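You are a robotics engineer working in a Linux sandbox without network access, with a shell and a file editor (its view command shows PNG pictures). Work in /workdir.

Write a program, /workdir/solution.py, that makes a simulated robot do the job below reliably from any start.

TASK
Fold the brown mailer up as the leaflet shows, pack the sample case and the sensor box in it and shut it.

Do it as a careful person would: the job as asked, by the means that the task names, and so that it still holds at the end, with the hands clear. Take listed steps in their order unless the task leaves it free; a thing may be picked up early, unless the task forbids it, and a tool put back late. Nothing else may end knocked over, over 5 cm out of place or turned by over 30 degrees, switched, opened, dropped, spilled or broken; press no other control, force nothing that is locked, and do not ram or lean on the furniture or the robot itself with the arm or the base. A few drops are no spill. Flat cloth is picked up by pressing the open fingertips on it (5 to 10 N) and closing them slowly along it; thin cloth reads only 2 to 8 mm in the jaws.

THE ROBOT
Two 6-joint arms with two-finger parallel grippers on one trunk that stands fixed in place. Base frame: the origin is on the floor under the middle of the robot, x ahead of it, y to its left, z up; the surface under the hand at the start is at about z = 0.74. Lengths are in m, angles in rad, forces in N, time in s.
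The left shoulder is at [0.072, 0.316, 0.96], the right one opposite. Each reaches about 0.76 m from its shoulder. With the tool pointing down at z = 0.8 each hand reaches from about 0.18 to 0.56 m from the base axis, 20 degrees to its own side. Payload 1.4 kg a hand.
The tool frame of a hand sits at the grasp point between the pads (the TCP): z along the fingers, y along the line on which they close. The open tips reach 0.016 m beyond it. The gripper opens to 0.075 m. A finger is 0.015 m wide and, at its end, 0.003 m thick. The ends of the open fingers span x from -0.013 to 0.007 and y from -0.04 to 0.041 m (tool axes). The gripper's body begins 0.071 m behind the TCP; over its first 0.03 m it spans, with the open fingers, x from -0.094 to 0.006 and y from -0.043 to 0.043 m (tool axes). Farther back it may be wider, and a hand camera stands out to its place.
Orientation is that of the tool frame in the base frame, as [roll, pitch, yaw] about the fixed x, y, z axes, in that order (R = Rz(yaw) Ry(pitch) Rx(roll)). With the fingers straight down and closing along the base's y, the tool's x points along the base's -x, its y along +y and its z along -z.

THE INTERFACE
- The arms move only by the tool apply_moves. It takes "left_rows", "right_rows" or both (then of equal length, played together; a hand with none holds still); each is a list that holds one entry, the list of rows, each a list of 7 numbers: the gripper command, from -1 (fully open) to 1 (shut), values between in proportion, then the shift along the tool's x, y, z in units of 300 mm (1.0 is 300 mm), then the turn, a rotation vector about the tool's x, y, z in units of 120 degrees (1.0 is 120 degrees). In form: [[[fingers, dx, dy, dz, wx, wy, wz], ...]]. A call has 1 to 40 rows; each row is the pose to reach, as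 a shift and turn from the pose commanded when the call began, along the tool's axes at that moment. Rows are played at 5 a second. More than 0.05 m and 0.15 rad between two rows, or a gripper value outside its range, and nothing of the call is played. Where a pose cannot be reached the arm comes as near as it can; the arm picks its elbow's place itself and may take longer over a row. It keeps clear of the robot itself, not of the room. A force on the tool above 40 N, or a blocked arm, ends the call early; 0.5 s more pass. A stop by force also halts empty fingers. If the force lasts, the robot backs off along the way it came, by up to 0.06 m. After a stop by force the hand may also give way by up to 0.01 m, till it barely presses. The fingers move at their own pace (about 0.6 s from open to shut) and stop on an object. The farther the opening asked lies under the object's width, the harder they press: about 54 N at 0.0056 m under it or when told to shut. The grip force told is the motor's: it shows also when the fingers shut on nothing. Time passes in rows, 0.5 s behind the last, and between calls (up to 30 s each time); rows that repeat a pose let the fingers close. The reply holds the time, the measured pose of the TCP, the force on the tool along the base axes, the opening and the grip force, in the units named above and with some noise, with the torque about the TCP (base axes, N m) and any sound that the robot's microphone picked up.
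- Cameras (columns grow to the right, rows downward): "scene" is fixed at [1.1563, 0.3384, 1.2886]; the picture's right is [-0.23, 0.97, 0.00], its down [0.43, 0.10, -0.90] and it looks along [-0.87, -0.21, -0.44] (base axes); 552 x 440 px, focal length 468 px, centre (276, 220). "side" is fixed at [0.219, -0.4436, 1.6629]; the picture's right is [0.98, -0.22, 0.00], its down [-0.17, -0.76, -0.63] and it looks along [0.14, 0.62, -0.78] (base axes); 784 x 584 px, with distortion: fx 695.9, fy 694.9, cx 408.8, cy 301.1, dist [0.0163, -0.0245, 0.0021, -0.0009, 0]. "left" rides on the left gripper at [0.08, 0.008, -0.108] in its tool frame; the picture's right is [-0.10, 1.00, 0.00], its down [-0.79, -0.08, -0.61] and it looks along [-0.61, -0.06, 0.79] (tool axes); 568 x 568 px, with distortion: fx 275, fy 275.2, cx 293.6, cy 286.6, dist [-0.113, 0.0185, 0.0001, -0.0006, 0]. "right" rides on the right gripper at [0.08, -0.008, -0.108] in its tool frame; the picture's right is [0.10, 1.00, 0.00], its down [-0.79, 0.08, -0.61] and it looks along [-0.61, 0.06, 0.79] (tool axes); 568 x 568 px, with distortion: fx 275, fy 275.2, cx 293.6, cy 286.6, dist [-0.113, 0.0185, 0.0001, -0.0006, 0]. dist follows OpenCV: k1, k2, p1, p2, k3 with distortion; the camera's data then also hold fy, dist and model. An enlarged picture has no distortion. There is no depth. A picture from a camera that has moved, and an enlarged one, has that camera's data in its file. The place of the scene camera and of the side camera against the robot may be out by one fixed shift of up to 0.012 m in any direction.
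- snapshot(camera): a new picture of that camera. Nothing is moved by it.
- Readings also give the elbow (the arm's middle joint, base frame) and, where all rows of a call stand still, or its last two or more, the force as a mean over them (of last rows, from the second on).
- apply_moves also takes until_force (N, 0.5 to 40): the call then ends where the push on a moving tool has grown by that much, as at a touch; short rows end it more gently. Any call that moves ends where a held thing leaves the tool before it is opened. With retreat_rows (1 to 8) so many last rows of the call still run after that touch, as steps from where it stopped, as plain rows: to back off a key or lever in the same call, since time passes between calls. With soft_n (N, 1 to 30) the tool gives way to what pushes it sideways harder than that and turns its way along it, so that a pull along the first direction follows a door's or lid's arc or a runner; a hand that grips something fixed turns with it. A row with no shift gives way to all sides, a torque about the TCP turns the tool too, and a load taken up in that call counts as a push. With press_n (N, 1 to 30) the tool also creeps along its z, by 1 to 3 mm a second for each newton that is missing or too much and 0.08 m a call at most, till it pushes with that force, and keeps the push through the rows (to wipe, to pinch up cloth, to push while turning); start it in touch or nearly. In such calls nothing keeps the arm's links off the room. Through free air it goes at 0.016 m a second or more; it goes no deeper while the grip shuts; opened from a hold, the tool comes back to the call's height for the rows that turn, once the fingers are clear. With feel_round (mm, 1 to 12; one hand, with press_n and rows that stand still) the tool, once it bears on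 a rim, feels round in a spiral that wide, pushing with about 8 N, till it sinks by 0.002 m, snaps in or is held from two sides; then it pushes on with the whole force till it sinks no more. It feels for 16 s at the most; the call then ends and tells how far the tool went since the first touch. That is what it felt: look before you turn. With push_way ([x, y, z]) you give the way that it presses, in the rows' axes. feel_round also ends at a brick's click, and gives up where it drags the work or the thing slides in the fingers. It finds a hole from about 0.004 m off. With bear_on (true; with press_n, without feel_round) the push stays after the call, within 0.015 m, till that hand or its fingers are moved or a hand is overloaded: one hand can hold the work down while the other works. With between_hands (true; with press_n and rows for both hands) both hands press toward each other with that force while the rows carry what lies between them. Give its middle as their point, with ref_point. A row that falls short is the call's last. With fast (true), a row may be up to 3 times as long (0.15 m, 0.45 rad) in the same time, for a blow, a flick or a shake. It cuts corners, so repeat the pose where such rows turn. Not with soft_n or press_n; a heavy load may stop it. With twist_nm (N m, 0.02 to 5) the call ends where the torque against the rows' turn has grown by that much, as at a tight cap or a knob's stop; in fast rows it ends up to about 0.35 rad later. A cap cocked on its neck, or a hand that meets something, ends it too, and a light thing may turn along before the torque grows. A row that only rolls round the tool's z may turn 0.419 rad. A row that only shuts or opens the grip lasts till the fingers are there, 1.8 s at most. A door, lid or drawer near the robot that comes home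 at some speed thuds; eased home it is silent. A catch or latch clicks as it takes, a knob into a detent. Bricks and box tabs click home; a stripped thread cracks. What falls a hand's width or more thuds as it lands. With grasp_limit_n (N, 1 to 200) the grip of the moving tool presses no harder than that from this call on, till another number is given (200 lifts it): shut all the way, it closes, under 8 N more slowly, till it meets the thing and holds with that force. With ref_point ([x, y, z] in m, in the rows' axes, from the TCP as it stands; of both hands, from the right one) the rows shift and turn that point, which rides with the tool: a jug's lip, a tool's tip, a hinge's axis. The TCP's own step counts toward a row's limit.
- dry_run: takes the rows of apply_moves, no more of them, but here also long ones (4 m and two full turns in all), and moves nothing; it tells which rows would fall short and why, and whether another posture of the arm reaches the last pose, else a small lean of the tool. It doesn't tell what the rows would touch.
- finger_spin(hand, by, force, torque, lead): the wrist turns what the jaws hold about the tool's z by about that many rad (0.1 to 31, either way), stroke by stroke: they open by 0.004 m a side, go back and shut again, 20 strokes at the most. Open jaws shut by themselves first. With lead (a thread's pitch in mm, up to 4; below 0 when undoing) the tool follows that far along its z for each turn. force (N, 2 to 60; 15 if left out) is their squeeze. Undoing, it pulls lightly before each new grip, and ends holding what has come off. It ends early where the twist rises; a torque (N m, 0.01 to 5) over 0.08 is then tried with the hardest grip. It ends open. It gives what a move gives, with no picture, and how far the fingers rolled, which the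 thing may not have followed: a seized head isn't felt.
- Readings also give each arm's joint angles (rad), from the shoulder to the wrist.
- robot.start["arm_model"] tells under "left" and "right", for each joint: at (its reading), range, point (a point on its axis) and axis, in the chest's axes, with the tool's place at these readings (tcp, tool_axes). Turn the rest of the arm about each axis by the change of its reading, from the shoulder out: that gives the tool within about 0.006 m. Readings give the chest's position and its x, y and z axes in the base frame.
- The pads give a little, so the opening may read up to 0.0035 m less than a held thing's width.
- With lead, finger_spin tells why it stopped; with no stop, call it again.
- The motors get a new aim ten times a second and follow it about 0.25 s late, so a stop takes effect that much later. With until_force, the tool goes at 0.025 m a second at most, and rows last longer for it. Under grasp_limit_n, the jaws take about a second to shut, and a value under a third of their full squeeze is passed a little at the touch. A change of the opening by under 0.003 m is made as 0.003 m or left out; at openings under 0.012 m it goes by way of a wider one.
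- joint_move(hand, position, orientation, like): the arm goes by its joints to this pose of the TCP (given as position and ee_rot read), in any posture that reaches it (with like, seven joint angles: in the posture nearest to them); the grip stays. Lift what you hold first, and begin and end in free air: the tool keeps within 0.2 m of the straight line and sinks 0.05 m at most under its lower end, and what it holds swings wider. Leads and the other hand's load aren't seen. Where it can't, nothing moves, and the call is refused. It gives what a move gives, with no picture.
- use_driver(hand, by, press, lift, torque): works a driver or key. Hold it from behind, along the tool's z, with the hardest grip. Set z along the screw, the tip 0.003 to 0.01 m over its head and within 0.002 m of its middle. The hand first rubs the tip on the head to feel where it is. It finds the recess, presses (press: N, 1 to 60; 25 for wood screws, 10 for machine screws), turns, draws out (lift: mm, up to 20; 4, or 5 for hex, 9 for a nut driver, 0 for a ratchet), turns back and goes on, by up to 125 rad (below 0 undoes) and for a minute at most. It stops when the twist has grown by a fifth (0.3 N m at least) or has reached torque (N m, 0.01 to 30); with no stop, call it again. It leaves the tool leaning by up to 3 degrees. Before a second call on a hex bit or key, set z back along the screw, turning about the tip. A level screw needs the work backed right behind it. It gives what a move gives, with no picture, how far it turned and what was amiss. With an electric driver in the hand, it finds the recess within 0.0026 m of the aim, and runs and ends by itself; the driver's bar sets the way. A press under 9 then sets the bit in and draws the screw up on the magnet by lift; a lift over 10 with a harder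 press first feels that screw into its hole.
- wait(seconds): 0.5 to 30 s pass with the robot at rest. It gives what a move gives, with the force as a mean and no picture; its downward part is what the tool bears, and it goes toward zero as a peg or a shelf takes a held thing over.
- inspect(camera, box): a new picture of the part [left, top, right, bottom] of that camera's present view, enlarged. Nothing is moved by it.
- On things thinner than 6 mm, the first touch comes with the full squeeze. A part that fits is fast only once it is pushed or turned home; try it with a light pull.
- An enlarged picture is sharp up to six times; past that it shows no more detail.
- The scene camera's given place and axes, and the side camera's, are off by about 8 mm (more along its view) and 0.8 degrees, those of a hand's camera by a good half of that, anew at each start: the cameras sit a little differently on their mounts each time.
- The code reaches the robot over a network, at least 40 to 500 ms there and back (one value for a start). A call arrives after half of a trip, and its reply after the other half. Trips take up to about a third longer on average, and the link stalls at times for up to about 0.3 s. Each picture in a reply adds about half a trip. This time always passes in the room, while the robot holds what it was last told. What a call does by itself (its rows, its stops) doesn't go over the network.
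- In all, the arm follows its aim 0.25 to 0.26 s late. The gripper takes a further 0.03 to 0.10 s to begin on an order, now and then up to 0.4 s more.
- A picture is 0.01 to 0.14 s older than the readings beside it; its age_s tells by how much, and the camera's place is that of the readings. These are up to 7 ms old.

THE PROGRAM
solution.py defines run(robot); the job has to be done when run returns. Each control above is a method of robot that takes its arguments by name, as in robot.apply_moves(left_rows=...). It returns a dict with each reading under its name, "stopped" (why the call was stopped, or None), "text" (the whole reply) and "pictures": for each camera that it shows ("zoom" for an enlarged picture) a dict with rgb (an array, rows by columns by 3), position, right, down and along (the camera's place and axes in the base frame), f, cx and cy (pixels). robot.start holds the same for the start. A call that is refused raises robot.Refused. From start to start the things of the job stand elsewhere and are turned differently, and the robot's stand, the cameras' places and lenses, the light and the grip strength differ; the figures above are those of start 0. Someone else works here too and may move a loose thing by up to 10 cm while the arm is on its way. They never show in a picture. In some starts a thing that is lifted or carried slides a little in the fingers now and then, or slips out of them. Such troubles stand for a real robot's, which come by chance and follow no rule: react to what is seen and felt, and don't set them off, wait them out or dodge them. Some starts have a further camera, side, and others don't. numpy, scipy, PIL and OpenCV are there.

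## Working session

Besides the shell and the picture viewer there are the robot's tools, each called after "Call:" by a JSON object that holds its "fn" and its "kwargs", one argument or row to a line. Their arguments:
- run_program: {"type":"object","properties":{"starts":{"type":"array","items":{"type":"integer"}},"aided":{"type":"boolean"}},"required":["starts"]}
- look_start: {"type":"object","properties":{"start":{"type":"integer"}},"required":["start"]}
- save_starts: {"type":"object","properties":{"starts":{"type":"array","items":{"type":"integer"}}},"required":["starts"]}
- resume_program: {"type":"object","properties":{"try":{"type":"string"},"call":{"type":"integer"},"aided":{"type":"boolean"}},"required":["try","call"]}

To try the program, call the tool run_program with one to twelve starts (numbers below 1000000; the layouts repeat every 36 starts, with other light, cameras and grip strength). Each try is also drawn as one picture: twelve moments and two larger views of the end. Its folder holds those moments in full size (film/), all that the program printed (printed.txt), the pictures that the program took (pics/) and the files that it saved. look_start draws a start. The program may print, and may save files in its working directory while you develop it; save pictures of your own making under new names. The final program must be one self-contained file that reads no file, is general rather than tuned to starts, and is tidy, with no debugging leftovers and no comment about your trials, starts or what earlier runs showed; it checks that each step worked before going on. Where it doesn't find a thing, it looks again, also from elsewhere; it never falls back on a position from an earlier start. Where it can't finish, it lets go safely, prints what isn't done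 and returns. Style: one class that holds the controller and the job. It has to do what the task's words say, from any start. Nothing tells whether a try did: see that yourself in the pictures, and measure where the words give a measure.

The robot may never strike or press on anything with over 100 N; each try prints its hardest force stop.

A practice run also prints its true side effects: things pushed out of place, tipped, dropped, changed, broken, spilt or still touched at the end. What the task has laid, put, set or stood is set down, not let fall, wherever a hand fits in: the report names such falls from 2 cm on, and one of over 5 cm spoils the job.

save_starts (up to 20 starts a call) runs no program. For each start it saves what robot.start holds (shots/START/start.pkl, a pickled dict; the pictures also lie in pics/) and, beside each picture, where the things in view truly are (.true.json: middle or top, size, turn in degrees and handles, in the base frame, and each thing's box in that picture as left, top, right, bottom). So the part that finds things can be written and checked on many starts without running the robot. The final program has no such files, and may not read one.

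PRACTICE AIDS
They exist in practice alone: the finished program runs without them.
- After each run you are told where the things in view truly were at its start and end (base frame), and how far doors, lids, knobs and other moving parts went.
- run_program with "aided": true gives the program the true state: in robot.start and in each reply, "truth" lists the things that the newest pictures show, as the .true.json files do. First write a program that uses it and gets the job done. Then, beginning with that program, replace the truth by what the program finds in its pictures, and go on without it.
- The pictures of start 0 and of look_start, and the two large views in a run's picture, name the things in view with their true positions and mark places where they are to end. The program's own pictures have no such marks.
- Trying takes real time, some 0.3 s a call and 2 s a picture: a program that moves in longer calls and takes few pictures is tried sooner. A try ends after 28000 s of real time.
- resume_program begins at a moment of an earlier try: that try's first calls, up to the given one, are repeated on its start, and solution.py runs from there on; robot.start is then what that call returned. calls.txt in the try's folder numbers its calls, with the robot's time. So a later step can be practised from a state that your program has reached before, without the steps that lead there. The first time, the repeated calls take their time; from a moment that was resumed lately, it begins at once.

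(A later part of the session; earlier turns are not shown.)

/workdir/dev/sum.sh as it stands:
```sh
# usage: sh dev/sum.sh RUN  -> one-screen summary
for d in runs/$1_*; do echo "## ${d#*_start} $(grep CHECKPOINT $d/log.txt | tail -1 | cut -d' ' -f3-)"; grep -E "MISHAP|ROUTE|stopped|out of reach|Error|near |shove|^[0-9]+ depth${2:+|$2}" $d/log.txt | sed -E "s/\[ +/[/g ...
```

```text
truly, at the end (base frame, m): brown mailer middle [0.396, 0.269, 0.742], turned -97.0 degrees; sample case middle [0.468, 0.541, 0.749], turned 168.0 degrees; brown mailer inside top [0.399, 0.268, 0.743], turned -97.0 degrees; sensor box middle [0.298, -0.375, 0.75], turned -150.0 degrees; brown mailer left front ear middle [0.319, 0.394, 0.776], turned to 67.5 degrees (shut 90.0, open 0.0); brown mailer front wall middle [0.298, 0.28, 0.749], turned to 13.0 degrees (shut 90.0, open 0.0); brown mailer left back ear middle [0.494, 0.375, 0.778], turned to 65.5 degrees (shut 90.0, open 0.0); brown mailer back wall middle [0.492, 0.258, 0.753], turned to 21.2 degrees (shut 90.0, open 0.0); brown mailer right inner wall middle [0.375, 0.089, 0.815], turned to 11.2 degrees (shut 90.0, open 0.0); brown mailer right front ear middle [0.29, 0.156, 0.771], turned to 50.6 degrees (shut 90.0, open 0.0); brown mailer right wall top middle [0.377, 0.109, 0.786], turned to 5.1 degrees (shut 90.0, open 0.0); brown mailer right outer wall middle [0.38, 0.136, 0.763], turned to 40.3 degrees (shut 90.0, open 0.0); brown mailer left outer wall middle [0.411, 0.409, 0.742], turned to 0.0 degrees (shut 90.0, open 0.0); brown mailer right back ear middle [0.467, 0.143, 0.778], turned to 65.9 degrees (shut 90.0, open 0.0); brown mailer left wall top middle [0.416, 0.444, 0.742], turned to -0.0 degrees (shut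 90.0, open 0.0); brown mailer lid middle [0.582, 0.247, 0.788], turned to -0.2 degrees (shut 90.0, open 0.0)
truly, parts that move: brown mailer right front ear turns from 90 (shut) to 0 (open) degrees: -0 at the start, -0 to 133.2 on the way, 50.6 at the end; brown mailer right outer wall turns from 90 (shut) to 0 (open) degrees: 0 at the start, 0 to 109.4 on the way, 40.3 at the end; brown mailer front wall turns from 90 (shut) to 0 (open) degrees: 0 at the start, 0 to 39.4 on the way, 13 at the end; brown mailer right wall top turns from 90 (shut) to 0 (open) degrees: 0 at the start, 0 to 17.8 on the way, 5.1 at the end; brown mailer right inner wall turns from 90 (shut) to 0 (open) degrees: 0 at the start, 0 to 27.8 on the way, 11.2 at the end; brown mailer right back ear turns from 90 (shut) to 0 (open) degrees: 0 at the start, 0 to 129 on the way, 65.9 at the end; brown mailer left inner wall turns from 90 (shut) to 0 (open) degrees: 0 at the start, 0 to 0 on the way, 0 at the end; brown mailer back wall turns from 90 (shut) to 0 (open) degrees: -0 at the start, -0 to 60.8 on the way, 21.2 at the end
Trying again to fold the mailer up: a hand met something: stopped in row 3 (right hand): the force on the tool passed its limit at 40 N (the readings are from after the stop); the commanded pose is now the measured one.
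Trying again to fold the mailer up: the mailer is not where it was.
Trying again to fold the mailer up: the mailer is not where it was.
Stopped: the fingers missed the card. Still to do: fold the mailer up, pack the things, shut the lid.

start 127: the program ran to its end; ended at 1104 s after 457 calls; force stops 0; side effects: none; picture: runs/128_start127/film.png
truly, at the start (base frame, m): brown mailer middle [0.351, 0.023, 0.741], turned -67.0 degrees; sample case middle [0.51, 0.386, 0.749], turned -137.0 degrees; brown mailer inside top [0.355, 0.024, 0.743], turned -67.0 degrees; sensor box middle [0.375, -0.35, 0.75], turned 68.0 degrees; brown mailer left back ear middle [0.387, 0.185, 0.741], turned to 0.0 degrees (shut 90.0, open 0.0); brown mailer left outer wall middle [0.295, 0.152, 0.741], turned to 0.0 degrees (shut 90.0, open 0.0); brown mailer left wall top middle [0.281, 0.185, 0.741], turned to 0.0 degrees (shut 90.0, open 0.0); brown mailer left inner wall middle [0.267, 0.217, 0.741], turned to 0.0 degrees (shut 90.0, open 0.0); brown mailer right front ear middle [0.316, -0.14, 0.741], turned to -0.0 degrees (shut 90.0, open 0.0); brown mailer left lid wing middle [0.485, 0.213, 0.741], turned to 0.0 degrees (shut 90.0, open 0.0); brown mailer back wall middle [0.442, 0.062, 0.741], turned to -0.0 degrees (shut 90.0, open 0.0); brown mailer right outer wall middle [0.408, -0.107, 0.741], turned to 0.0 degrees (shut 90.0, open 0.0); brown mailer left front ear middle [0.208, 0.108, 0.741], turned to -0.0 degrees (shut 90.0, open 0.0); brown mailer front wall middle [0.261, -0.016, 0.741], turned to 0.0 degrees (shut 90.0, open 0.0); brown mailer right wall top middle [0.422, -0.139, 0.741], turned to 0.0 degrees (shut 90.0, open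 0.0); brown mailer lid middle [0.532, 0.101, 0.741], turned to -0.0 degrees (shut 90.0, open 0.0)
truly, at the end (base frame, m): brown mailer middle [0.397, -0.004, 0.741], turned -86.0 degrees; sample case middle [0.38, -0.006, 0.752], turned 95.0 degrees; brown mailer inside top [0.401, -0.004, 0.743], turned -86.0 degrees; brown mailer right wall top middle [0.404, -0.109, 0.806], turned to 93.1 degrees (shut 90.0, open 0.0); brown mailer left wall top middle [0.39, 0.101, 0.806], turned to 93.6 degrees (shut 90.0, open 0.0); brown mailer right outer wall middle [0.404, -0.112, 0.774], turned to 89.6 degrees (shut 90.0, open 0.0); brown mailer right front ear middle [0.367, -0.111, 0.773], turned to 89.6 degrees (shut 90.0, open 0.0); brown mailer right lid wing middle [0.403, -0.101, 0.78], turned to 89.1 degrees (shut 90.0, open 0.0); brown mailer left outer wall middle [0.39, 0.104, 0.774], turned to 89.6 degrees (shut 90.0, open 0.0); brown mailer right inner wall middle [0.404, -0.105, 0.774], turned to 86.3 degrees (shut 90.0, open 0.0); brown mailer left lid wing middle [0.391, 0.093, 0.78], turned to 89.1 degrees (shut 90.0, open 0.0); brown mailer left inner wall middle [0.391, 0.097, 0.774], turned to 85.7 degrees (shut 90.0, open 0.0); brown mailer left front ear middle [0.353, 0.099, 0.773], turned to 89.6 degrees (shut 90.0, open 0.0); brown mailer left back ear middle [0.426, 0.103, 0.772], turned to 89.6 degrees (shut 90.0, open 0.0); brown mailer lid middle [0.397, -0.004, 0.804], turned to 90.9 degrees (shut 90.0, open 0.0); brown mailer front wall middle [0.33, -0.008, 0.774], turned to 89.2 degrees (shut 90.0, open 0.0)
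truly, parts that move: brown mailer left back ear turns from 90 (shut) to 0 (open) degrees: 0 at the start, 0 to 129.3 on the way, 89.6 at the end; brown mailer left outer wall turns from 90 (shut) to 0 (open) degrees: 0 at the start, 0 to 109.8 on the way, 89.6 at the end; brown mailer left wall top turns from 90 (shut) to 0 (open) degrees: 0 at the start, 0 to 99.2 on the way, 93.6 at the end; brown mailer left inner wall turns from 90 (shut) to 0 (open) degrees: 0 at the start, 0 to 110.4 on the way, 85.7 at the end; brown mailer right front ear turns from 90 (shut) to 0 (open) degrees: -0 at the start, -0 to 132.1 on the way, 89.6 at the end; brown mailer left lid wing turns from 90 (shut) to 0 (open) degrees: 0 at the start, -2 to 95.1 on the way, 89.1 at the end; brown mailer back wall turns from 90 (shut) to 0 (open) degrees: -0 at the start, -0.1 to 91.7 on the way, 91.2 at the end; brown mailer right outer wall turns from 90 (shut) to 0 (open) degrees: 0 at the start, 0 to 109.9 on the way, 89.6 at the end
Trying again to fold the mailer up: the left side wall has been pressed flat.
The mailer is folded, packed and shut.

start 128: the program ran to its end; ended at 882 s after 414 calls; force stops 0; side effects: none; picture: runs/128_start128/film.png
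truly, at the start (base frame, m): brown mailer middle [0.319, 0.089, 0.741], turned -106.0 degrees; sample case middle [0.253, 0.493, 0.749], turned 40.0 degrees; brown mailer inside top [0.322, 0.088, 0.743], turned -106.0 degrees; sensor box middle [0.411, -0.365, 0.75], turned 54.0 degrees; brown mailer left wall top middle [0.367, 0.26, 0.741], turned to 0.0 degrees (shut 90.0, open 0.0); brown mailer left inner wall middle [0.377, 0.294, 0.741], turned to 0.0 degrees (shut 90.0, open 0.0); brown mailer left outer wall middle [0.357, 0.225, 0.741], turned to 0.0 degrees (shut 90.0, open 0.0); brown mailer left front ear middle [0.261, 0.246, 0.741], turned to -0.0 degrees (shut 90.0, open 0.0); brown mailer left back ear middle [0.449, 0.192, 0.741], turned to 0.0 degrees (shut 90.0, open 0.0); brown mailer front wall middle [0.224, 0.116, 0.741], turned to 0.0 degrees (shut 90.0, open 0.0); brown mailer back wall middle [0.414, 0.062, 0.741], turned to -0.0 degrees (shut 90.0, open 0.0); brown mailer left lid wing middle [0.542, 0.152, 0.741], turned to 0.0 degrees (shut 90.0, open 0.0); brown mailer lid middle [0.508, 0.036, 0.741], turned to -0.0 degrees (shut 90.0, open 0.0); brown mailer right outer wall middle [0.28, -0.046, 0.741], turned to 0.0 degrees (shut 90.0, open 0.0); brown mailer right front ear middle [0.188, -0.014, 0.741], turned to -0.0 degrees (shut 90.0, open 0.0); brown mailer right back ear middle [0.376, -0.067, 0.741], turned to 0.0 degrees (shut 90.0, open 0.0)
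truly, at the end (base frame, m): brown mailer middle [0.402, -0.003, 0.741], turned -86.0 degrees; sample case middle [0.381, 0.009, 0.752], turned -84.0 degrees; brown mailer inside top [0.406, -0.003, 0.743], turned -86.0 degrees; sensor box middle [0.437, 0.003, 0.753], turned -86.0 degrees; brown mailer right wall top middle [0.408, -0.108, 0.806], turned to 93.1 degrees (shut 90.0, open 0.0); brown mailer left wall top middle [0.395, 0.102, 0.806], turned to 93.3 degrees (shut 90.0, open 0.0); brown mailer right outer wall middle [0.408, -0.111, 0.774], turned to 89.6 degrees (shut 90.0, open 0.0); brown mailer right front ear middle [0.371, -0.11, 0.773], turned to 89.6 degrees (shut 90.0, open 0.0); brown mailer right lid wing middle [0.408, -0.1, 0.78], turned to 89.1 degrees (shut 90.0, open 0.0); brown mailer left outer wall middle [0.395, 0.105, 0.774], turned to 89.6 degrees (shut 90.0, open 0.0); brown mailer right inner wall middle [0.408, -0.104, 0.774], turned to 86.3 degrees (shut 90.0, open 0.0); brown mailer left lid wing middle [0.395, 0.094, 0.78], turned to 89.1 degrees (shut 90.0, open 0.0); brown mailer left front ear middle [0.358, 0.099, 0.773], turned to 89.6 degrees (shut 90.0, open 0.0); brown mailer left inner wall middle [0.395, 0.098, 0.774], turned to 86.1 degrees (shut 90.0, open 0.0); brown mailer left back ear middle [0.431, 0.104, 0.772], turned to 89.6 degrees (shut 90.0, open 0.0); brown mailer lid middle [0.402, -0.003, 0.804], turned to 90.9 degrees (shut 90.0, open 0.0)
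truly, parts that move: brown mailer left wall top turns from 90 (shut) to 0 (open) degrees: 0 at the start, 0 to 99.2 on the way, 93.3 at the end; brown mailer left inner wall turns from 90 (shut) to 0 (open) degrees: 0 at the start, 0 to 108.8 on the way, 86.1 at the end; brown mailer left outer wall turns from 90 (shut) to 0 (open) degrees: 0 at the start, 0 to 110.8 on the way, 89.6 at the end; brown mailer left front ear turns from 90 (shut) to 0 (open) degrees: -0 at the start, -0 to 133.7 on the way, 89.6 at the end; brown mailer left back ear turns from 90 (shut) to 0 (open) degrees: 0 at the start, 0 to 132 on the way, 89.6 at the end; brown mailer front wall turns from 90 (shut) to 0 (open) degrees: 0 at the start, 0 to 92 on the way, 89.2 at the end; brown mailer back wall turns from 90 (shut) to 0 (open) degrees: -0 at the start, -0 to 91.2 on the way, 91.2 at the end; brown mailer left lid wing turns from 90 (shut) to 0 (open) degrees: 0 at the start, 0 to 94.5 on the way, 89.1 at the end
The mailer is folded, packed and shut.

start 129: the program ran to its end; ended at 1118 s after 503 calls; force stops 0; side effects: none; picture: runs/128_start129/film.png
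truly, at the start (base frame, m): brown mailer middle [0.345, 0.054, 0.741], turned -127.0 degrees; sample case middle [0.571, 0.337, 0.749], turned -124.0 degrees; brown mailer inside top [0.348, 0.052, 0.743], turned -127.0 degrees; sensor box middle [0.269, -0.27, 0.75], turned 180.0 degrees; brown mailer right back ear middle [0.342, -0.112, 0.741], turned to 0.0 degrees (shut 90.0, open 0.0); brown mailer right outer wall middle [0.26, -0.058, 0.741], turned to 0.0 degrees (shut 90.0, open 0.0); brown mailer right wall top middle [0.239, -0.087, 0.741], turned to 0.0 degrees (shut 90.0, open 0.0); brown mailer right inner wall middle [0.217, -0.115, 0.741], turned to 0.0 degrees (shut 90.0, open 0.0); brown mailer right lid wing middle [0.43, -0.162, 0.741], turned to 0.0 degrees (shut 90.0, open 0.0); brown mailer back wall middle [0.424, -0.005, 0.741], turned to -0.0 degrees (shut 90.0, open 0.0); brown mailer right front ear middle [0.186, 0.005, 0.741], turned to -0.0 degrees (shut 90.0, open 0.0); brown mailer lid middle [0.502, -0.064, 0.741], turned to 0.0 degrees (shut 90.0, open 0.0); brown mailer front wall middle [0.266, 0.114, 0.741], turned to 0.0 degrees (shut 90.0, open 0.0); brown mailer tuck flap middle [0.577, -0.12, 0.741], turned to -0.0 degrees (shut 90.0, open 0.0); brown mailer left back ear middle [0.504, 0.103, 0.741], turned to 0.0 degrees (shut 90.0, open 0.0); brown mailer left lid wing middle [0.576, 0.032, 0.741], turned to 0.0 degrees (shut 90.0, open 0.0)
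truly, at the end (base frame, m): brown mailer middle [0.404, 0.001, 0.741], turned -89.0 degrees; sample case middle [0.372, 0.0, 0.752], turned 93.0 degrees; brown mailer inside top [0.408, 0.001, 0.743], turned -89.0 degrees; sensor box middle [0.441, -0.009, 0.753], turned -89.0 degrees; brown mailer left wall top middle [0.402, 0.106, 0.806], turned to 93.0 degrees (shut 90.0, open 0.0); brown mailer right wall top middle [0.406, -0.104, 0.806], turned to 93.2 degrees (shut 90.0, open 0.0); brown mailer left lid wing middle [0.399, 0.099, 0.79], turned to 88.9 degrees (shut 90.0, open 0.0); brown mailer right lid wing middle [0.403, -0.096, 0.79], turned to 88.9 degrees (shut 90.0, open 0.0); brown mailer left outer wall middle [0.402, 0.11, 0.774], turned to 89.6 degrees (shut 90.0, open 0.0); brown mailer right outer wall middle [0.406, -0.107, 0.774], turned to 89.6 degrees (shut 90.0, open 0.0); brown mailer left front ear middle [0.365, 0.106, 0.773], turned to 89.6 degrees (shut 90.0, open 0.0); brown mailer right front ear middle [0.369, -0.105, 0.773], turned to 89.6 degrees (shut 90.0, open 0.0); brown mailer left inner wall middle [0.402, 0.103, 0.774], turned to 86.4 degrees (shut 90.0, open 0.0); brown mailer right inner wall middle [0.406, -0.1, 0.774], turned to 86.2 degrees (shut 90.0, open 0.0); brown mailer left back ear middle [0.438, 0.107, 0.772], turned to 89.6 degrees (shut 90.0, open 0.0); brown mailer right back ear middle [0.442, -0.103, 0.772], turned to 89.6 degrees (shut 90.0, open 0.0)
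truly, parts that move: brown mailer right back ear turns from 90 (shut) to 0 (open) degrees: 0 at the start, 0 to 131.4 on the way, 89.6 at the end; brown mailer right outer wall turns from 90 (shut) to 0 (open) degrees: 0 at the start, 0 to 110 on the way, 89.6 at the end; brown mailer right wall top turns from 90 (shut) to 0 (open) degrees: 0 at the start, 0 to 99.1 on the way, 93.2 at the end; brown mailer right inner wall turns from 90 (shut) to 0 (open) degrees: 0 at the start, 0 to 109.3 on the way, 86.2 at the end; brown mailer right lid wing turns from 90 (shut) to 0 (open) degrees: 0 at the start, -0.1 to 92.3 on the way, 88.9 at the end; brown mailer back wall turns from 90 (shut) to 0 (open) degrees: -0 at the start, -0 to 92 on the way, 90.6 at the end; brown mailer right front ear turns from 90 (shut) to 0 (open) degrees: -0 at the start, -0 to 132 on the way, 89.6 at the end; brown mailer lid turns from 90 (shut) to 0 (open) degrees: 0 at the start, -5.5 to 83.1 on the way, 83 at the end
Trying again to shut the lid: the lid is not shut.
Trying again to shut the lid: the lid is not shut.
Trying again to shut the lid: the lid is not shut.
Stopped: the lid is not shut. Still to do: shut the lid.

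start 130: the program ran to its end; ended at 962 s after 424 calls; force stops 0; side effects: none; picture: runs/128_start130/film.png
truly, at the start (base frame, m): brown mailer middle [0.394, 0.081, 0.741], turned -70.0 degrees; sample case middle [0.61, 0.527, 0.749], turned 6.0 degrees; brown mailer inside top [0.398, 0.082, 0.743], turned -70.0 degrees; sensor box middle [0.624, -0.143, 0.75], turned 23.0 degrees; brown mailer left inner wall middle [0.322, 0.281, 0.741], turned to 0.0 degrees (shut 90.0, open 0.0); brown mailer left wall top middle [0.334, 0.247, 0.741], turned to 0.0 degrees (shut 90.0, open 0.0); brown mailer right front ear middle [0.348, -0.079, 0.741], turned to -0.0 degrees (shut 90.0, open 0.0); brown mailer left outer wall middle [0.346, 0.214, 0.741], turned to 0.0 degrees (shut 90.0, open 0.0); brown mailer right inner wall middle [0.466, -0.118, 0.741], turned to 0.0 degrees (shut 90.0, open 0.0); brown mailer left front ear middle [0.256, 0.175, 0.741], turned to -0.0 degrees (shut 90.0, open 0.0); brown mailer left back ear middle [0.44, 0.241, 0.741], turned to 0.0 degrees (shut 90.0, open 0.0); brown mailer right wall top middle [0.454, -0.085, 0.741], turned to 0.0 degrees (shut 90.0, open 0.0)
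truly, at the end (base frame, m): brown mailer middle [0.399, -0.003, 0.741], turned -88.0 degrees; sample case middle [0.379, -0.007, 0.752], turned -82.0 degrees; brown mailer inside top [0.403, -0.003, 0.743], turned -88.0 degrees; sensor box middle [0.437, -0.01, 0.753], turned 94.0 degrees; brown mailer right wall top middle [0.402, -0.108, 0.806], turned to 93.0 degrees (shut 90.0, open 0.0); brown mailer left wall top middle [0.395, 0.102, 0.806], turned to 93.4 degrees (shut 90.0, open 0.0); brown mailer right outer wall middle [0.402, -0.111, 0.774], turned to 89.6 degrees (shut 90.0, open 0.0); brown mailer right front ear middle [0.365, -0.109, 0.773], turned to 89.6 degrees (shut 90.0, open 0.0); brown mailer right lid wing middle [0.402, -0.1, 0.78], turned to 89.1 degrees (shut 90.0, open 0.0); brown mailer left outer wall middle [0.395, 0.105, 0.774], turned to 89.6 degrees (shut 90.0, open 0.0); brown mailer right inner wall middle [0.402, -0.104, 0.774], turned to 86.3 degrees (shut 90.0, open 0.0); brown mailer left lid wing middle [0.395, 0.094, 0.78], turned to 89.1 degrees (shut 90.0, open 0.0); brown mailer left front ear middle [0.358, 0.101, 0.773], turned to 89.6 degrees (shut 90.0, open 0.0); brown mailer left inner wall middle [0.395, 0.098, 0.774], turned to 86.0 degrees (shut 90.0, open 0.0); brown mailer right back ear middle [0.438, -0.107, 0.772], turned to 89.6 degrees (shut 90.0, open 0.0); brown mailer left back ear middle [0.431, 0.103, 0.772], turned to 89.6 degrees (shut 90.0, open 0.0)
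truly, parts that move: brown mailer left inner wall turns from 90 (shut) to 0 (open) degrees: 0 at the start, 0 to 107 on the way, 86 at the end; brown mailer left wall top turns from 90 (shut) to 0 (open) degrees: 0 at the start, 0 to 99.1 on the way, 93.4 at the end; brown mailer right front ear turns from 90 (shut) to 0 (open) degrees: -0 at the start, -0 to 132.2 on the way, 89.6 at the end; brown mailer left outer wall turns from 90 (shut) to 0 (open) degrees: 0 at the start, 0 to 109.6 on the way, 89.6 at the end; brown mailer right inner wall turns from 90 (shut) to 0 (open) degrees: 0 at the start, 0 to 106 on the way, 86.3 at the end; brown mailer left front ear turns from 90 (shut) to 0 (open) degrees: -0 at the start, -0 to 130.7 on the way, 89.6 at the end; brown mailer left back ear turns from 90 (shut) to 0 (open) degrees: 0 at the start, 0 to 128.7 on the way, 89.6 at the end; brown mailer right wall top turns from 90 (shut) to 0 (open) degrees: 0 at the start, 0 to 98.8 on the way, 93 at the end
The mailer is folded, packed and shut.

start 131: the program ran to its end; ended at 1039 s after 465 calls; force stops 0; side effects: none; picture: runs/128_start131/film.png
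truly, at the start (base frame, m): brown mailer middle [0.358, 0.316, 0.741], turned 154.0 degrees; sample case middle [0.289, 0.573, 0.749], turned -20.0 degrees; brown mailer inside top [0.357, 0.312, 0.743], turned 154.0 degrees; sensor box middle [0.484, -0.257, 0.75], turned 41.0 degrees; brown mailer right outer wall middle [0.231, 0.377, 0.741], turned to -0.0 degrees (shut 90.0, open 0.0); brown mailer right wall top middle [0.199, 0.392, 0.741], turned to -0.0 degrees (shut 90.0, open 0.0); brown mailer right back ear middle [0.194, 0.286, 0.741], turned to 0.0 degrees (shut 90.0, open 0.0); brown mailer right inner wall middle [0.167, 0.408, 0.741], turned to -0.0 degrees (shut 90.0, open 0.0); brown mailer right front ear middle [0.279, 0.462, 0.741], turned to -0.0 degrees (shut 90.0, open 0.0); brown mailer back wall middle [0.315, 0.226, 0.741], turned to -0.0 degrees (shut 90.0, open 0.0); brown mailer front wall middle [0.401, 0.405, 0.741], turned to 0.0 degrees (shut 90.0, open 0.0); brown mailer right lid wing middle [0.163, 0.19, 0.741], turned to 0.0 degrees (shut 90.0, open 0.0); brown mailer lid middle [0.273, 0.139, 0.741], turned to -0.0 degrees (shut 90.0, open 0.0); brown mailer left outer wall middle [0.485, 0.255, 0.741], turned to 0.0 degrees (shut 90.0, open 0.0); brown mailer left back ear middle [0.438, 0.169, 0.741], turned to 0.0 degrees (shut 90.0, open 0.0); brown mailer left front ear middle [0.522, 0.346, 0.741], turned to -0.0 degrees (shut 90.0, open 0.0)
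truly, at the end (base frame, m): brown mailer middle [0.401, -0.005, 0.741], turned -89.0 degrees; sample case middle [0.37, -0.005, 0.752], turned 94.0 degrees; brown mailer inside top [0.405, -0.005, 0.743], turned -89.0 degrees; sensor box middle [0.437, -0.006, 0.753], turned 92.0 degrees; brown mailer right wall top middle [0.403, -0.11, 0.806], turned to 93.2 degrees (shut 90.0, open 0.0); brown mailer left wall top middle [0.399, 0.1, 0.806], turned to 93.7 degrees (shut 90.0, open 0.0); brown mailer right outer wall middle [0.403, -0.113, 0.774], turned to 89.6 degrees (shut 90.0, open 0.0); brown mailer right front ear middle [0.366, -0.111, 0.773], turned to 89.6 degrees (shut 90.0, open 0.0); brown mailer right lid wing middle [0.403, -0.102, 0.78], turned to 89.1 degrees (shut 90.0, open 0.0); brown mailer right inner wall middle [0.403, -0.106, 0.774], turned to 86.1 degrees (shut 90.0, open 0.0); brown mailer left outer wall middle [0.399, 0.104, 0.774], turned to 89.6 degrees (shut 90.0, open 0.0); brown mailer right back ear middle [0.439, -0.109, 0.772], turned to 89.6 degrees (shut 90.0, open 0.0); brown mailer left front ear middle [0.362, 0.099, 0.773], turned to 89.6 degrees (shut 90.0, open 0.0); brown mailer left lid wing middle [0.399, 0.093, 0.78], turned to 89.1 degrees (shut 90.0, open 0.0); brown mailer left inner wall middle [0.399, 0.096, 0.774], turned to 85.7 degrees (shut 90.0, open 0.0); brown mailer left back ear middle [0.435, 0.101, 0.772], turned to 89.6 degrees (shut 90.0, open 0.0)
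truly, parts that move: brown mailer right outer wall turns from 90 (shut) to 0 (open) degrees: -0 at the start, -0.1 to 110.8 on the way, 89.6 at the end; brown mailer right wall top turns from 90 (shut) to 0 (open) degrees: -0 at the start, -0 to 98.8 on the way, 93.2 at the end; brown mailer right back ear turns from 90 (shut) to 0 (open) degrees: 0 at the start, 0 to 129 on the way, 89.6 at the end; brown mailer right inner wall turns from 90 (shut) to 0 (open) degrees: -0 at the start, -0 to 111.7 on the way, 86.1 at the end; brown mailer right front ear turns from 90 (shut) to 0 (open) degrees: -0 at the start, -0 to 131.4 on the way, 89.6 at the end; brown mailer back wall turns from 90 (shut) to 0 (open) degrees: -0 at the start, -0 to 92 on the way, 91.1 at the end; brown mailer front wall turns from 90 (shut) to 0 (open) degrees: 0 at the start, -0.1 to 92 on the way, 89.2 at the end; brown mailer right lid wing turns from 90 (shut) to 0 (open) degrees: 0 at the start, 0 to 93 on the way, 89.1 at the end
Trying again to fold the mailer up: the left side wall has been pressed flat.
The mailer is folded, packed and shut.

start 132: the program ran to its end; ended at 942 s after 419 calls; force stops 0; side effects: none; picture: runs/128_start132/film.png
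truly, at the start (base frame, m): brown mailer middle [0.375, -0.133, 0.741], turned 33.0 degrees; sample case middle [0.352, 0.318, 0.749], turned -15.0 degrees; brown mailer inside top [0.373, -0.129, 0.743], turned 33.0 degrees; sensor box middle [0.329, -0.409, 0.75], turned 6.0 degrees; brown mailer left front ear middle [0.315, -0.288, 0.741], turned to -0.0 degrees (shut 90.0, open 0.0); brown mailer tuck flap middle [0.217, 0.111, 0.741], turned to -0.0 degrees (shut 90.0, open 0.0); brown mailer right lid wing middle [0.369, 0.099, 0.741], turned to 0.0 degrees (shut 90.0, open 0.0); brown mailer left inner wall middle [0.197, -0.248, 0.741], turned to 0.0 degrees (shut 90.0, open 0.0); brown mailer left wall top middle [0.226, -0.229, 0.741], turned to 0.0 degrees (shut 90.0, open 0.0); brown mailer left outer wall middle [0.256, -0.209, 0.741], turned to 0.0 degrees (shut 90.0, open 0.0); brown mailer lid middle [0.268, 0.032, 0.741], turned to 0.0 degrees (shut 90.0, open 0.0)
truly, at the end (base frame, m): brown mailer middle [0.401, -0.003, 0.741], turned -88.0 degrees; sample case middle [0.371, -0.016, 0.752], turned -87.0 degrees; sensor box middle [0.439, -0.013, 0.753], turned 92.0 degrees; brown mailer right wall top middle [0.404, -0.108, 0.806], turned to 93.0 degrees (shut 90.0, open 0.0); brown mailer left wall top middle [0.398, 0.102, 0.806], turned to 93.1 degrees (shut 90.0, open 0.0); brown mailer right outer wall middle [0.404, -0.112, 0.774], turned to 89.6 degrees (shut 90.0, open 0.0); brown mailer right front ear middle [0.367, -0.109, 0.773], turned to 89.6 degrees (shut 90.0, open 0.0); brown mailer left outer wall middle [0.398, 0.105, 0.774], turned to 89.6 degrees (shut 90.0, open 0.0); brown mailer right lid wing middle [0.404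, -0.101, 0.78], turned to 89.1 degrees (shut 90.0, open 0.0); brown mailer right inner wall middle [0.404, -0.105, 0.774], turned to 86.4 degrees (shut 90.0, open 0.0); brown mailer left front ear middle [0.361, 0.101, 0.773], turned to 89.6 degrees (shut 90.0, open 0.0); brown mailer left lid wing middle [0.398, 0.094, 0.78], turned to 89.1 degrees (shut 90.0, open 0.0); brown mailer left inner wall middle [0.398, 0.098, 0.774], turned to 86.2 degrees (shut 90.0, open 0.0); brown mailer left back ear middle [0.434, 0.103, 0.772], turned to 89.6 degrees (shut 90.0, open 0.0); brown mailer lid middle [0.401, -0.003, 0.804], turned to 90.9 degrees (shut 90.0, open 0.0); brown mailer front wall middle [0.334, -0.005, 0.774], turned to 89.2 degrees (shut 90.0, open 0.0)
truly, parts that move: brown mailer left front ear turns from 90 (shut) to 0 (open) degrees: -0 at the start, -0 to 132.2 on the way, 89.6 at the end; brown mailer tuck flap turns from 90 (shut) to 0 (open) degrees: -0 at the start, -0 to 127.5 on the way, 88.8 at the end; brown mailer right lid wing turns from 90 (shut) to 0 (open) degrees: 0 at the start, 0 to 92.8 on the way, 89.1 at the end; brown mailer left inner wall turns from 90 (shut) to 0 (open) degrees: 0 at the start, 0 to 105.3 on the way, 86.2 at the end; brown mailer left wall top turns from 90 (shut) to 0 (open) degrees: 0 at the start, 0 to 98.1 on the way, 93.1 at the end; brown mailer left outer wall turns from 90 (shut) to 0 (open) degrees: 0 at the start, 0 to 106.3 on the way, 89.6 at the end; brown mailer lid turns from 90 (shut) to 0 (open) degrees: 0 at the start, -1.5 to 90.9 on the way, 90.9 at the end; brown mailer front wall turns from 90 (shut) to 0 (open) degrees: 0 at the start, 0 to 92 on the way, 89.2 at the end
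The mailer is folded, packed and shut.
```

```bash
cd /workdir; sh dev/sum.sh 128 | grep -v " depth "; grep -h calibrated runs/128_*/log.txt | awk '{print $3}' | sort | uniq -c
```

```text
## 116 work t 1663.3 real 2089 cpu 233
149 MISHAP the front ear does not stay up [crease_blank, place_blank, f, crease]
225 MISHAP the front ear does not stay up [crease_blank, place_blank, f, crease]
499 > stopped in row 5 (left hand): the force on the tool passed its limit at 40 N (the readings are from after the stop); the commanded pos
499 MISHAP a hand met something: stopped in row 5 (left hand): the force on the tool passed its limit at 40 N (the readings are from after t
## 122 work t 962.5 real 1227 cpu 61
## 123 work t 821.2 real 1086 cpu 68
## 124 work t 940.5 real 1204 cpu 51
## 125 work t 819.0 real 1194 cpu 359
199 > stopped in row 15 (right hand): the arm was blocked; the commanded pose is now the measured one
199 MISHAP a hand met something: stopped in row 15 (right hand): the arm was blocked; the commanded pose is now the measured one [fold_tray,
239 MISHAP cannot find the mailer [find_mailer]
277 MISHAP cannot find the mailer [find_mailer]
315 MISHAP cannot find the mailer [find_mailer]
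## 126 work t 714.7 real 976 cpu 235
174 > stopped in row 3 (right hand): the force on the tool passed its limit at 40 N (the readings are from after the stop); the commanded po
174 MISHAP a hand met something: stopped in row 3 (right hand): the force on the tool passed its limit at 40 N (the readings are from after 
199 MISHAP the mailer is not where it was [fold_tray, f, crease, sight]
224 MISHAP the mailer is not where it was [fold_tray, f, crease, sight]
251 MISHAP the fingers missed the card [fold_tray, place_blank, take, check_pinch]
## 127 work t 1102.3 real 1446 cpu 109
281 MISHAP the left side wall has been pressed flat [fold_tray, f, latch, roll_side]
## 128 work t 881.2 real 1167 cpu 80
## 129 work t 1117.7 real 1397 cpu 124
414 MISHAP the lid is not shut [shut]
443 MISHAP the lid is not shut [shut]
472 MISHAP the lid is not shut [shut]
501 MISHAP the lid is not shut [shut]
## 130 work t 960.0 real 1220 cpu 54
## 131 work t 1037.8 real 1380 cpu 99
47 shove [358.4 313.4 153.9]
52 shoved l err [3.9 0. -0.8] gap 0.0 box[322. 246. 170.]
59 shove [321.1 243.9 170.3]
64 shoved l err [1.5 -10.9 0.4] gap 0.0 box[308. 148. -178.]
299 MISHAP the left side wall has been pressed flat [fold_tray, f, latch, roll_side]
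## 132 work t 940.6 real 1239 cpu 68
256 > right hand out of reach, approached as far as the arm can: row 3 (row 3: the arm would meet the robots body; short by 0.004 m and 0.01
     22 3
      1 4
      1 5
```

```bash
cd /workdir && ls && ls src dev && wc -l src/*.py && cat dev/sum.sh dev/l.sh dev/mk.sh dev/final.sh
```

```text
__pycache__
dev
old
pics
runs
shots
solution.py
src
start0
tmp
dev:
ed.py
exp.py
fake.py
final.sh
final_126_9of10.py
harness.py
l.sh
log.sh
mk.sh
sum.sh
vis.py

src:
a_base.py
b_see.py
c_ctl.py
d_job.py
e_fold.py
e_walls.py
f_pack.py
g_shut.py
z_end.py
   349 src/a_base.py
   266 src/b_see.py
   460 src/c_ctl.py
   317 src/d_job.py
   282 src/e_fold.py
   266 src/e_walls.py
   139 src/f_pack.py
   174 src/g_shut.py
     3 src/z_end.py
  2256 total
# usage: sh dev/sum.sh RUN  -> one-screen summary
for d in runs/$1_*; do echo "## ${d#*_start} $(grep CHECKPOINT $d/log.txt | tail -1 | cut -d' ' -f3-)"; grep -E "MISHAP|ROUTE|stopped|out of reach|Error|near |shove|^[0-9]+ depth${2:+|$2}" $d/log.txt | sed -E "s/\[ +/[/g; s/  +/ /g; s/'//g; s/\[(attempt, )?f, /[/" | cut -c1-${W:-140} | head -${H:-8}; done
# usage: sh dev/l.sh RUN:START from to [grep -v]
d=runs/$(echo $1 | sed 's/:/_start/'); awk -v a=$2 -v b=$3 '$1+0>=a && $1+0<=b' $d/log.txt | grep -Ev "CHECK|File|~~${4:+|$4}" | sed -E 's/\[ +/[/g; s/ +\]/]/g; s/  +/ /g; s/\. / /g; s/\.\]/]/g; s/ look / /; s/ gap 7[45][.0-9]*//' | cut -c1-${W:-125}
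# usage: sh dev/mk.sh "run/checkpoint" "stage()" ...
F=$1; shift
(echo "import os; os.environ['OMP_NUM_THREADS']=os.environ['OPENBLAS_NUM_THREADS']='1'"; cat src/[a-y]_*.py src/z_end.py dev/harness.py dev/exp.py) > solution.py
python3 - "$F" "$@" >> solution.py <<'Q'
import sys; print('FROM=%r; STAGES=%r'%(sys.argv[1],sys.argv[2:]))
Q
python3 -m py_compile solution.py
[ -n "$F" ] && python3 -c "import pickle;print('resume at call',pickle.load(open('/workdir/runs/$F.pkl','rb'))['n'])"
true
python3 - <<'Q'
import glob,re
parts=[''.join(l for l in open(f) if not re.match(r'\s*self\.(note|rep|peek|tell|mishap)\b',l)).strip('\n') for f in sorted(glob.glob('/workdir/src/[a-z]_*.py'))]
text=parts[0]
for p in parts[1:]: text+=('\n\n' if p.startswith(' ') else '\n\n\n')+p
open('/workdir/solution.py','w').write(text+'\n')
Q
python3 -m py_compile solution.py && wc -l solution.py
```

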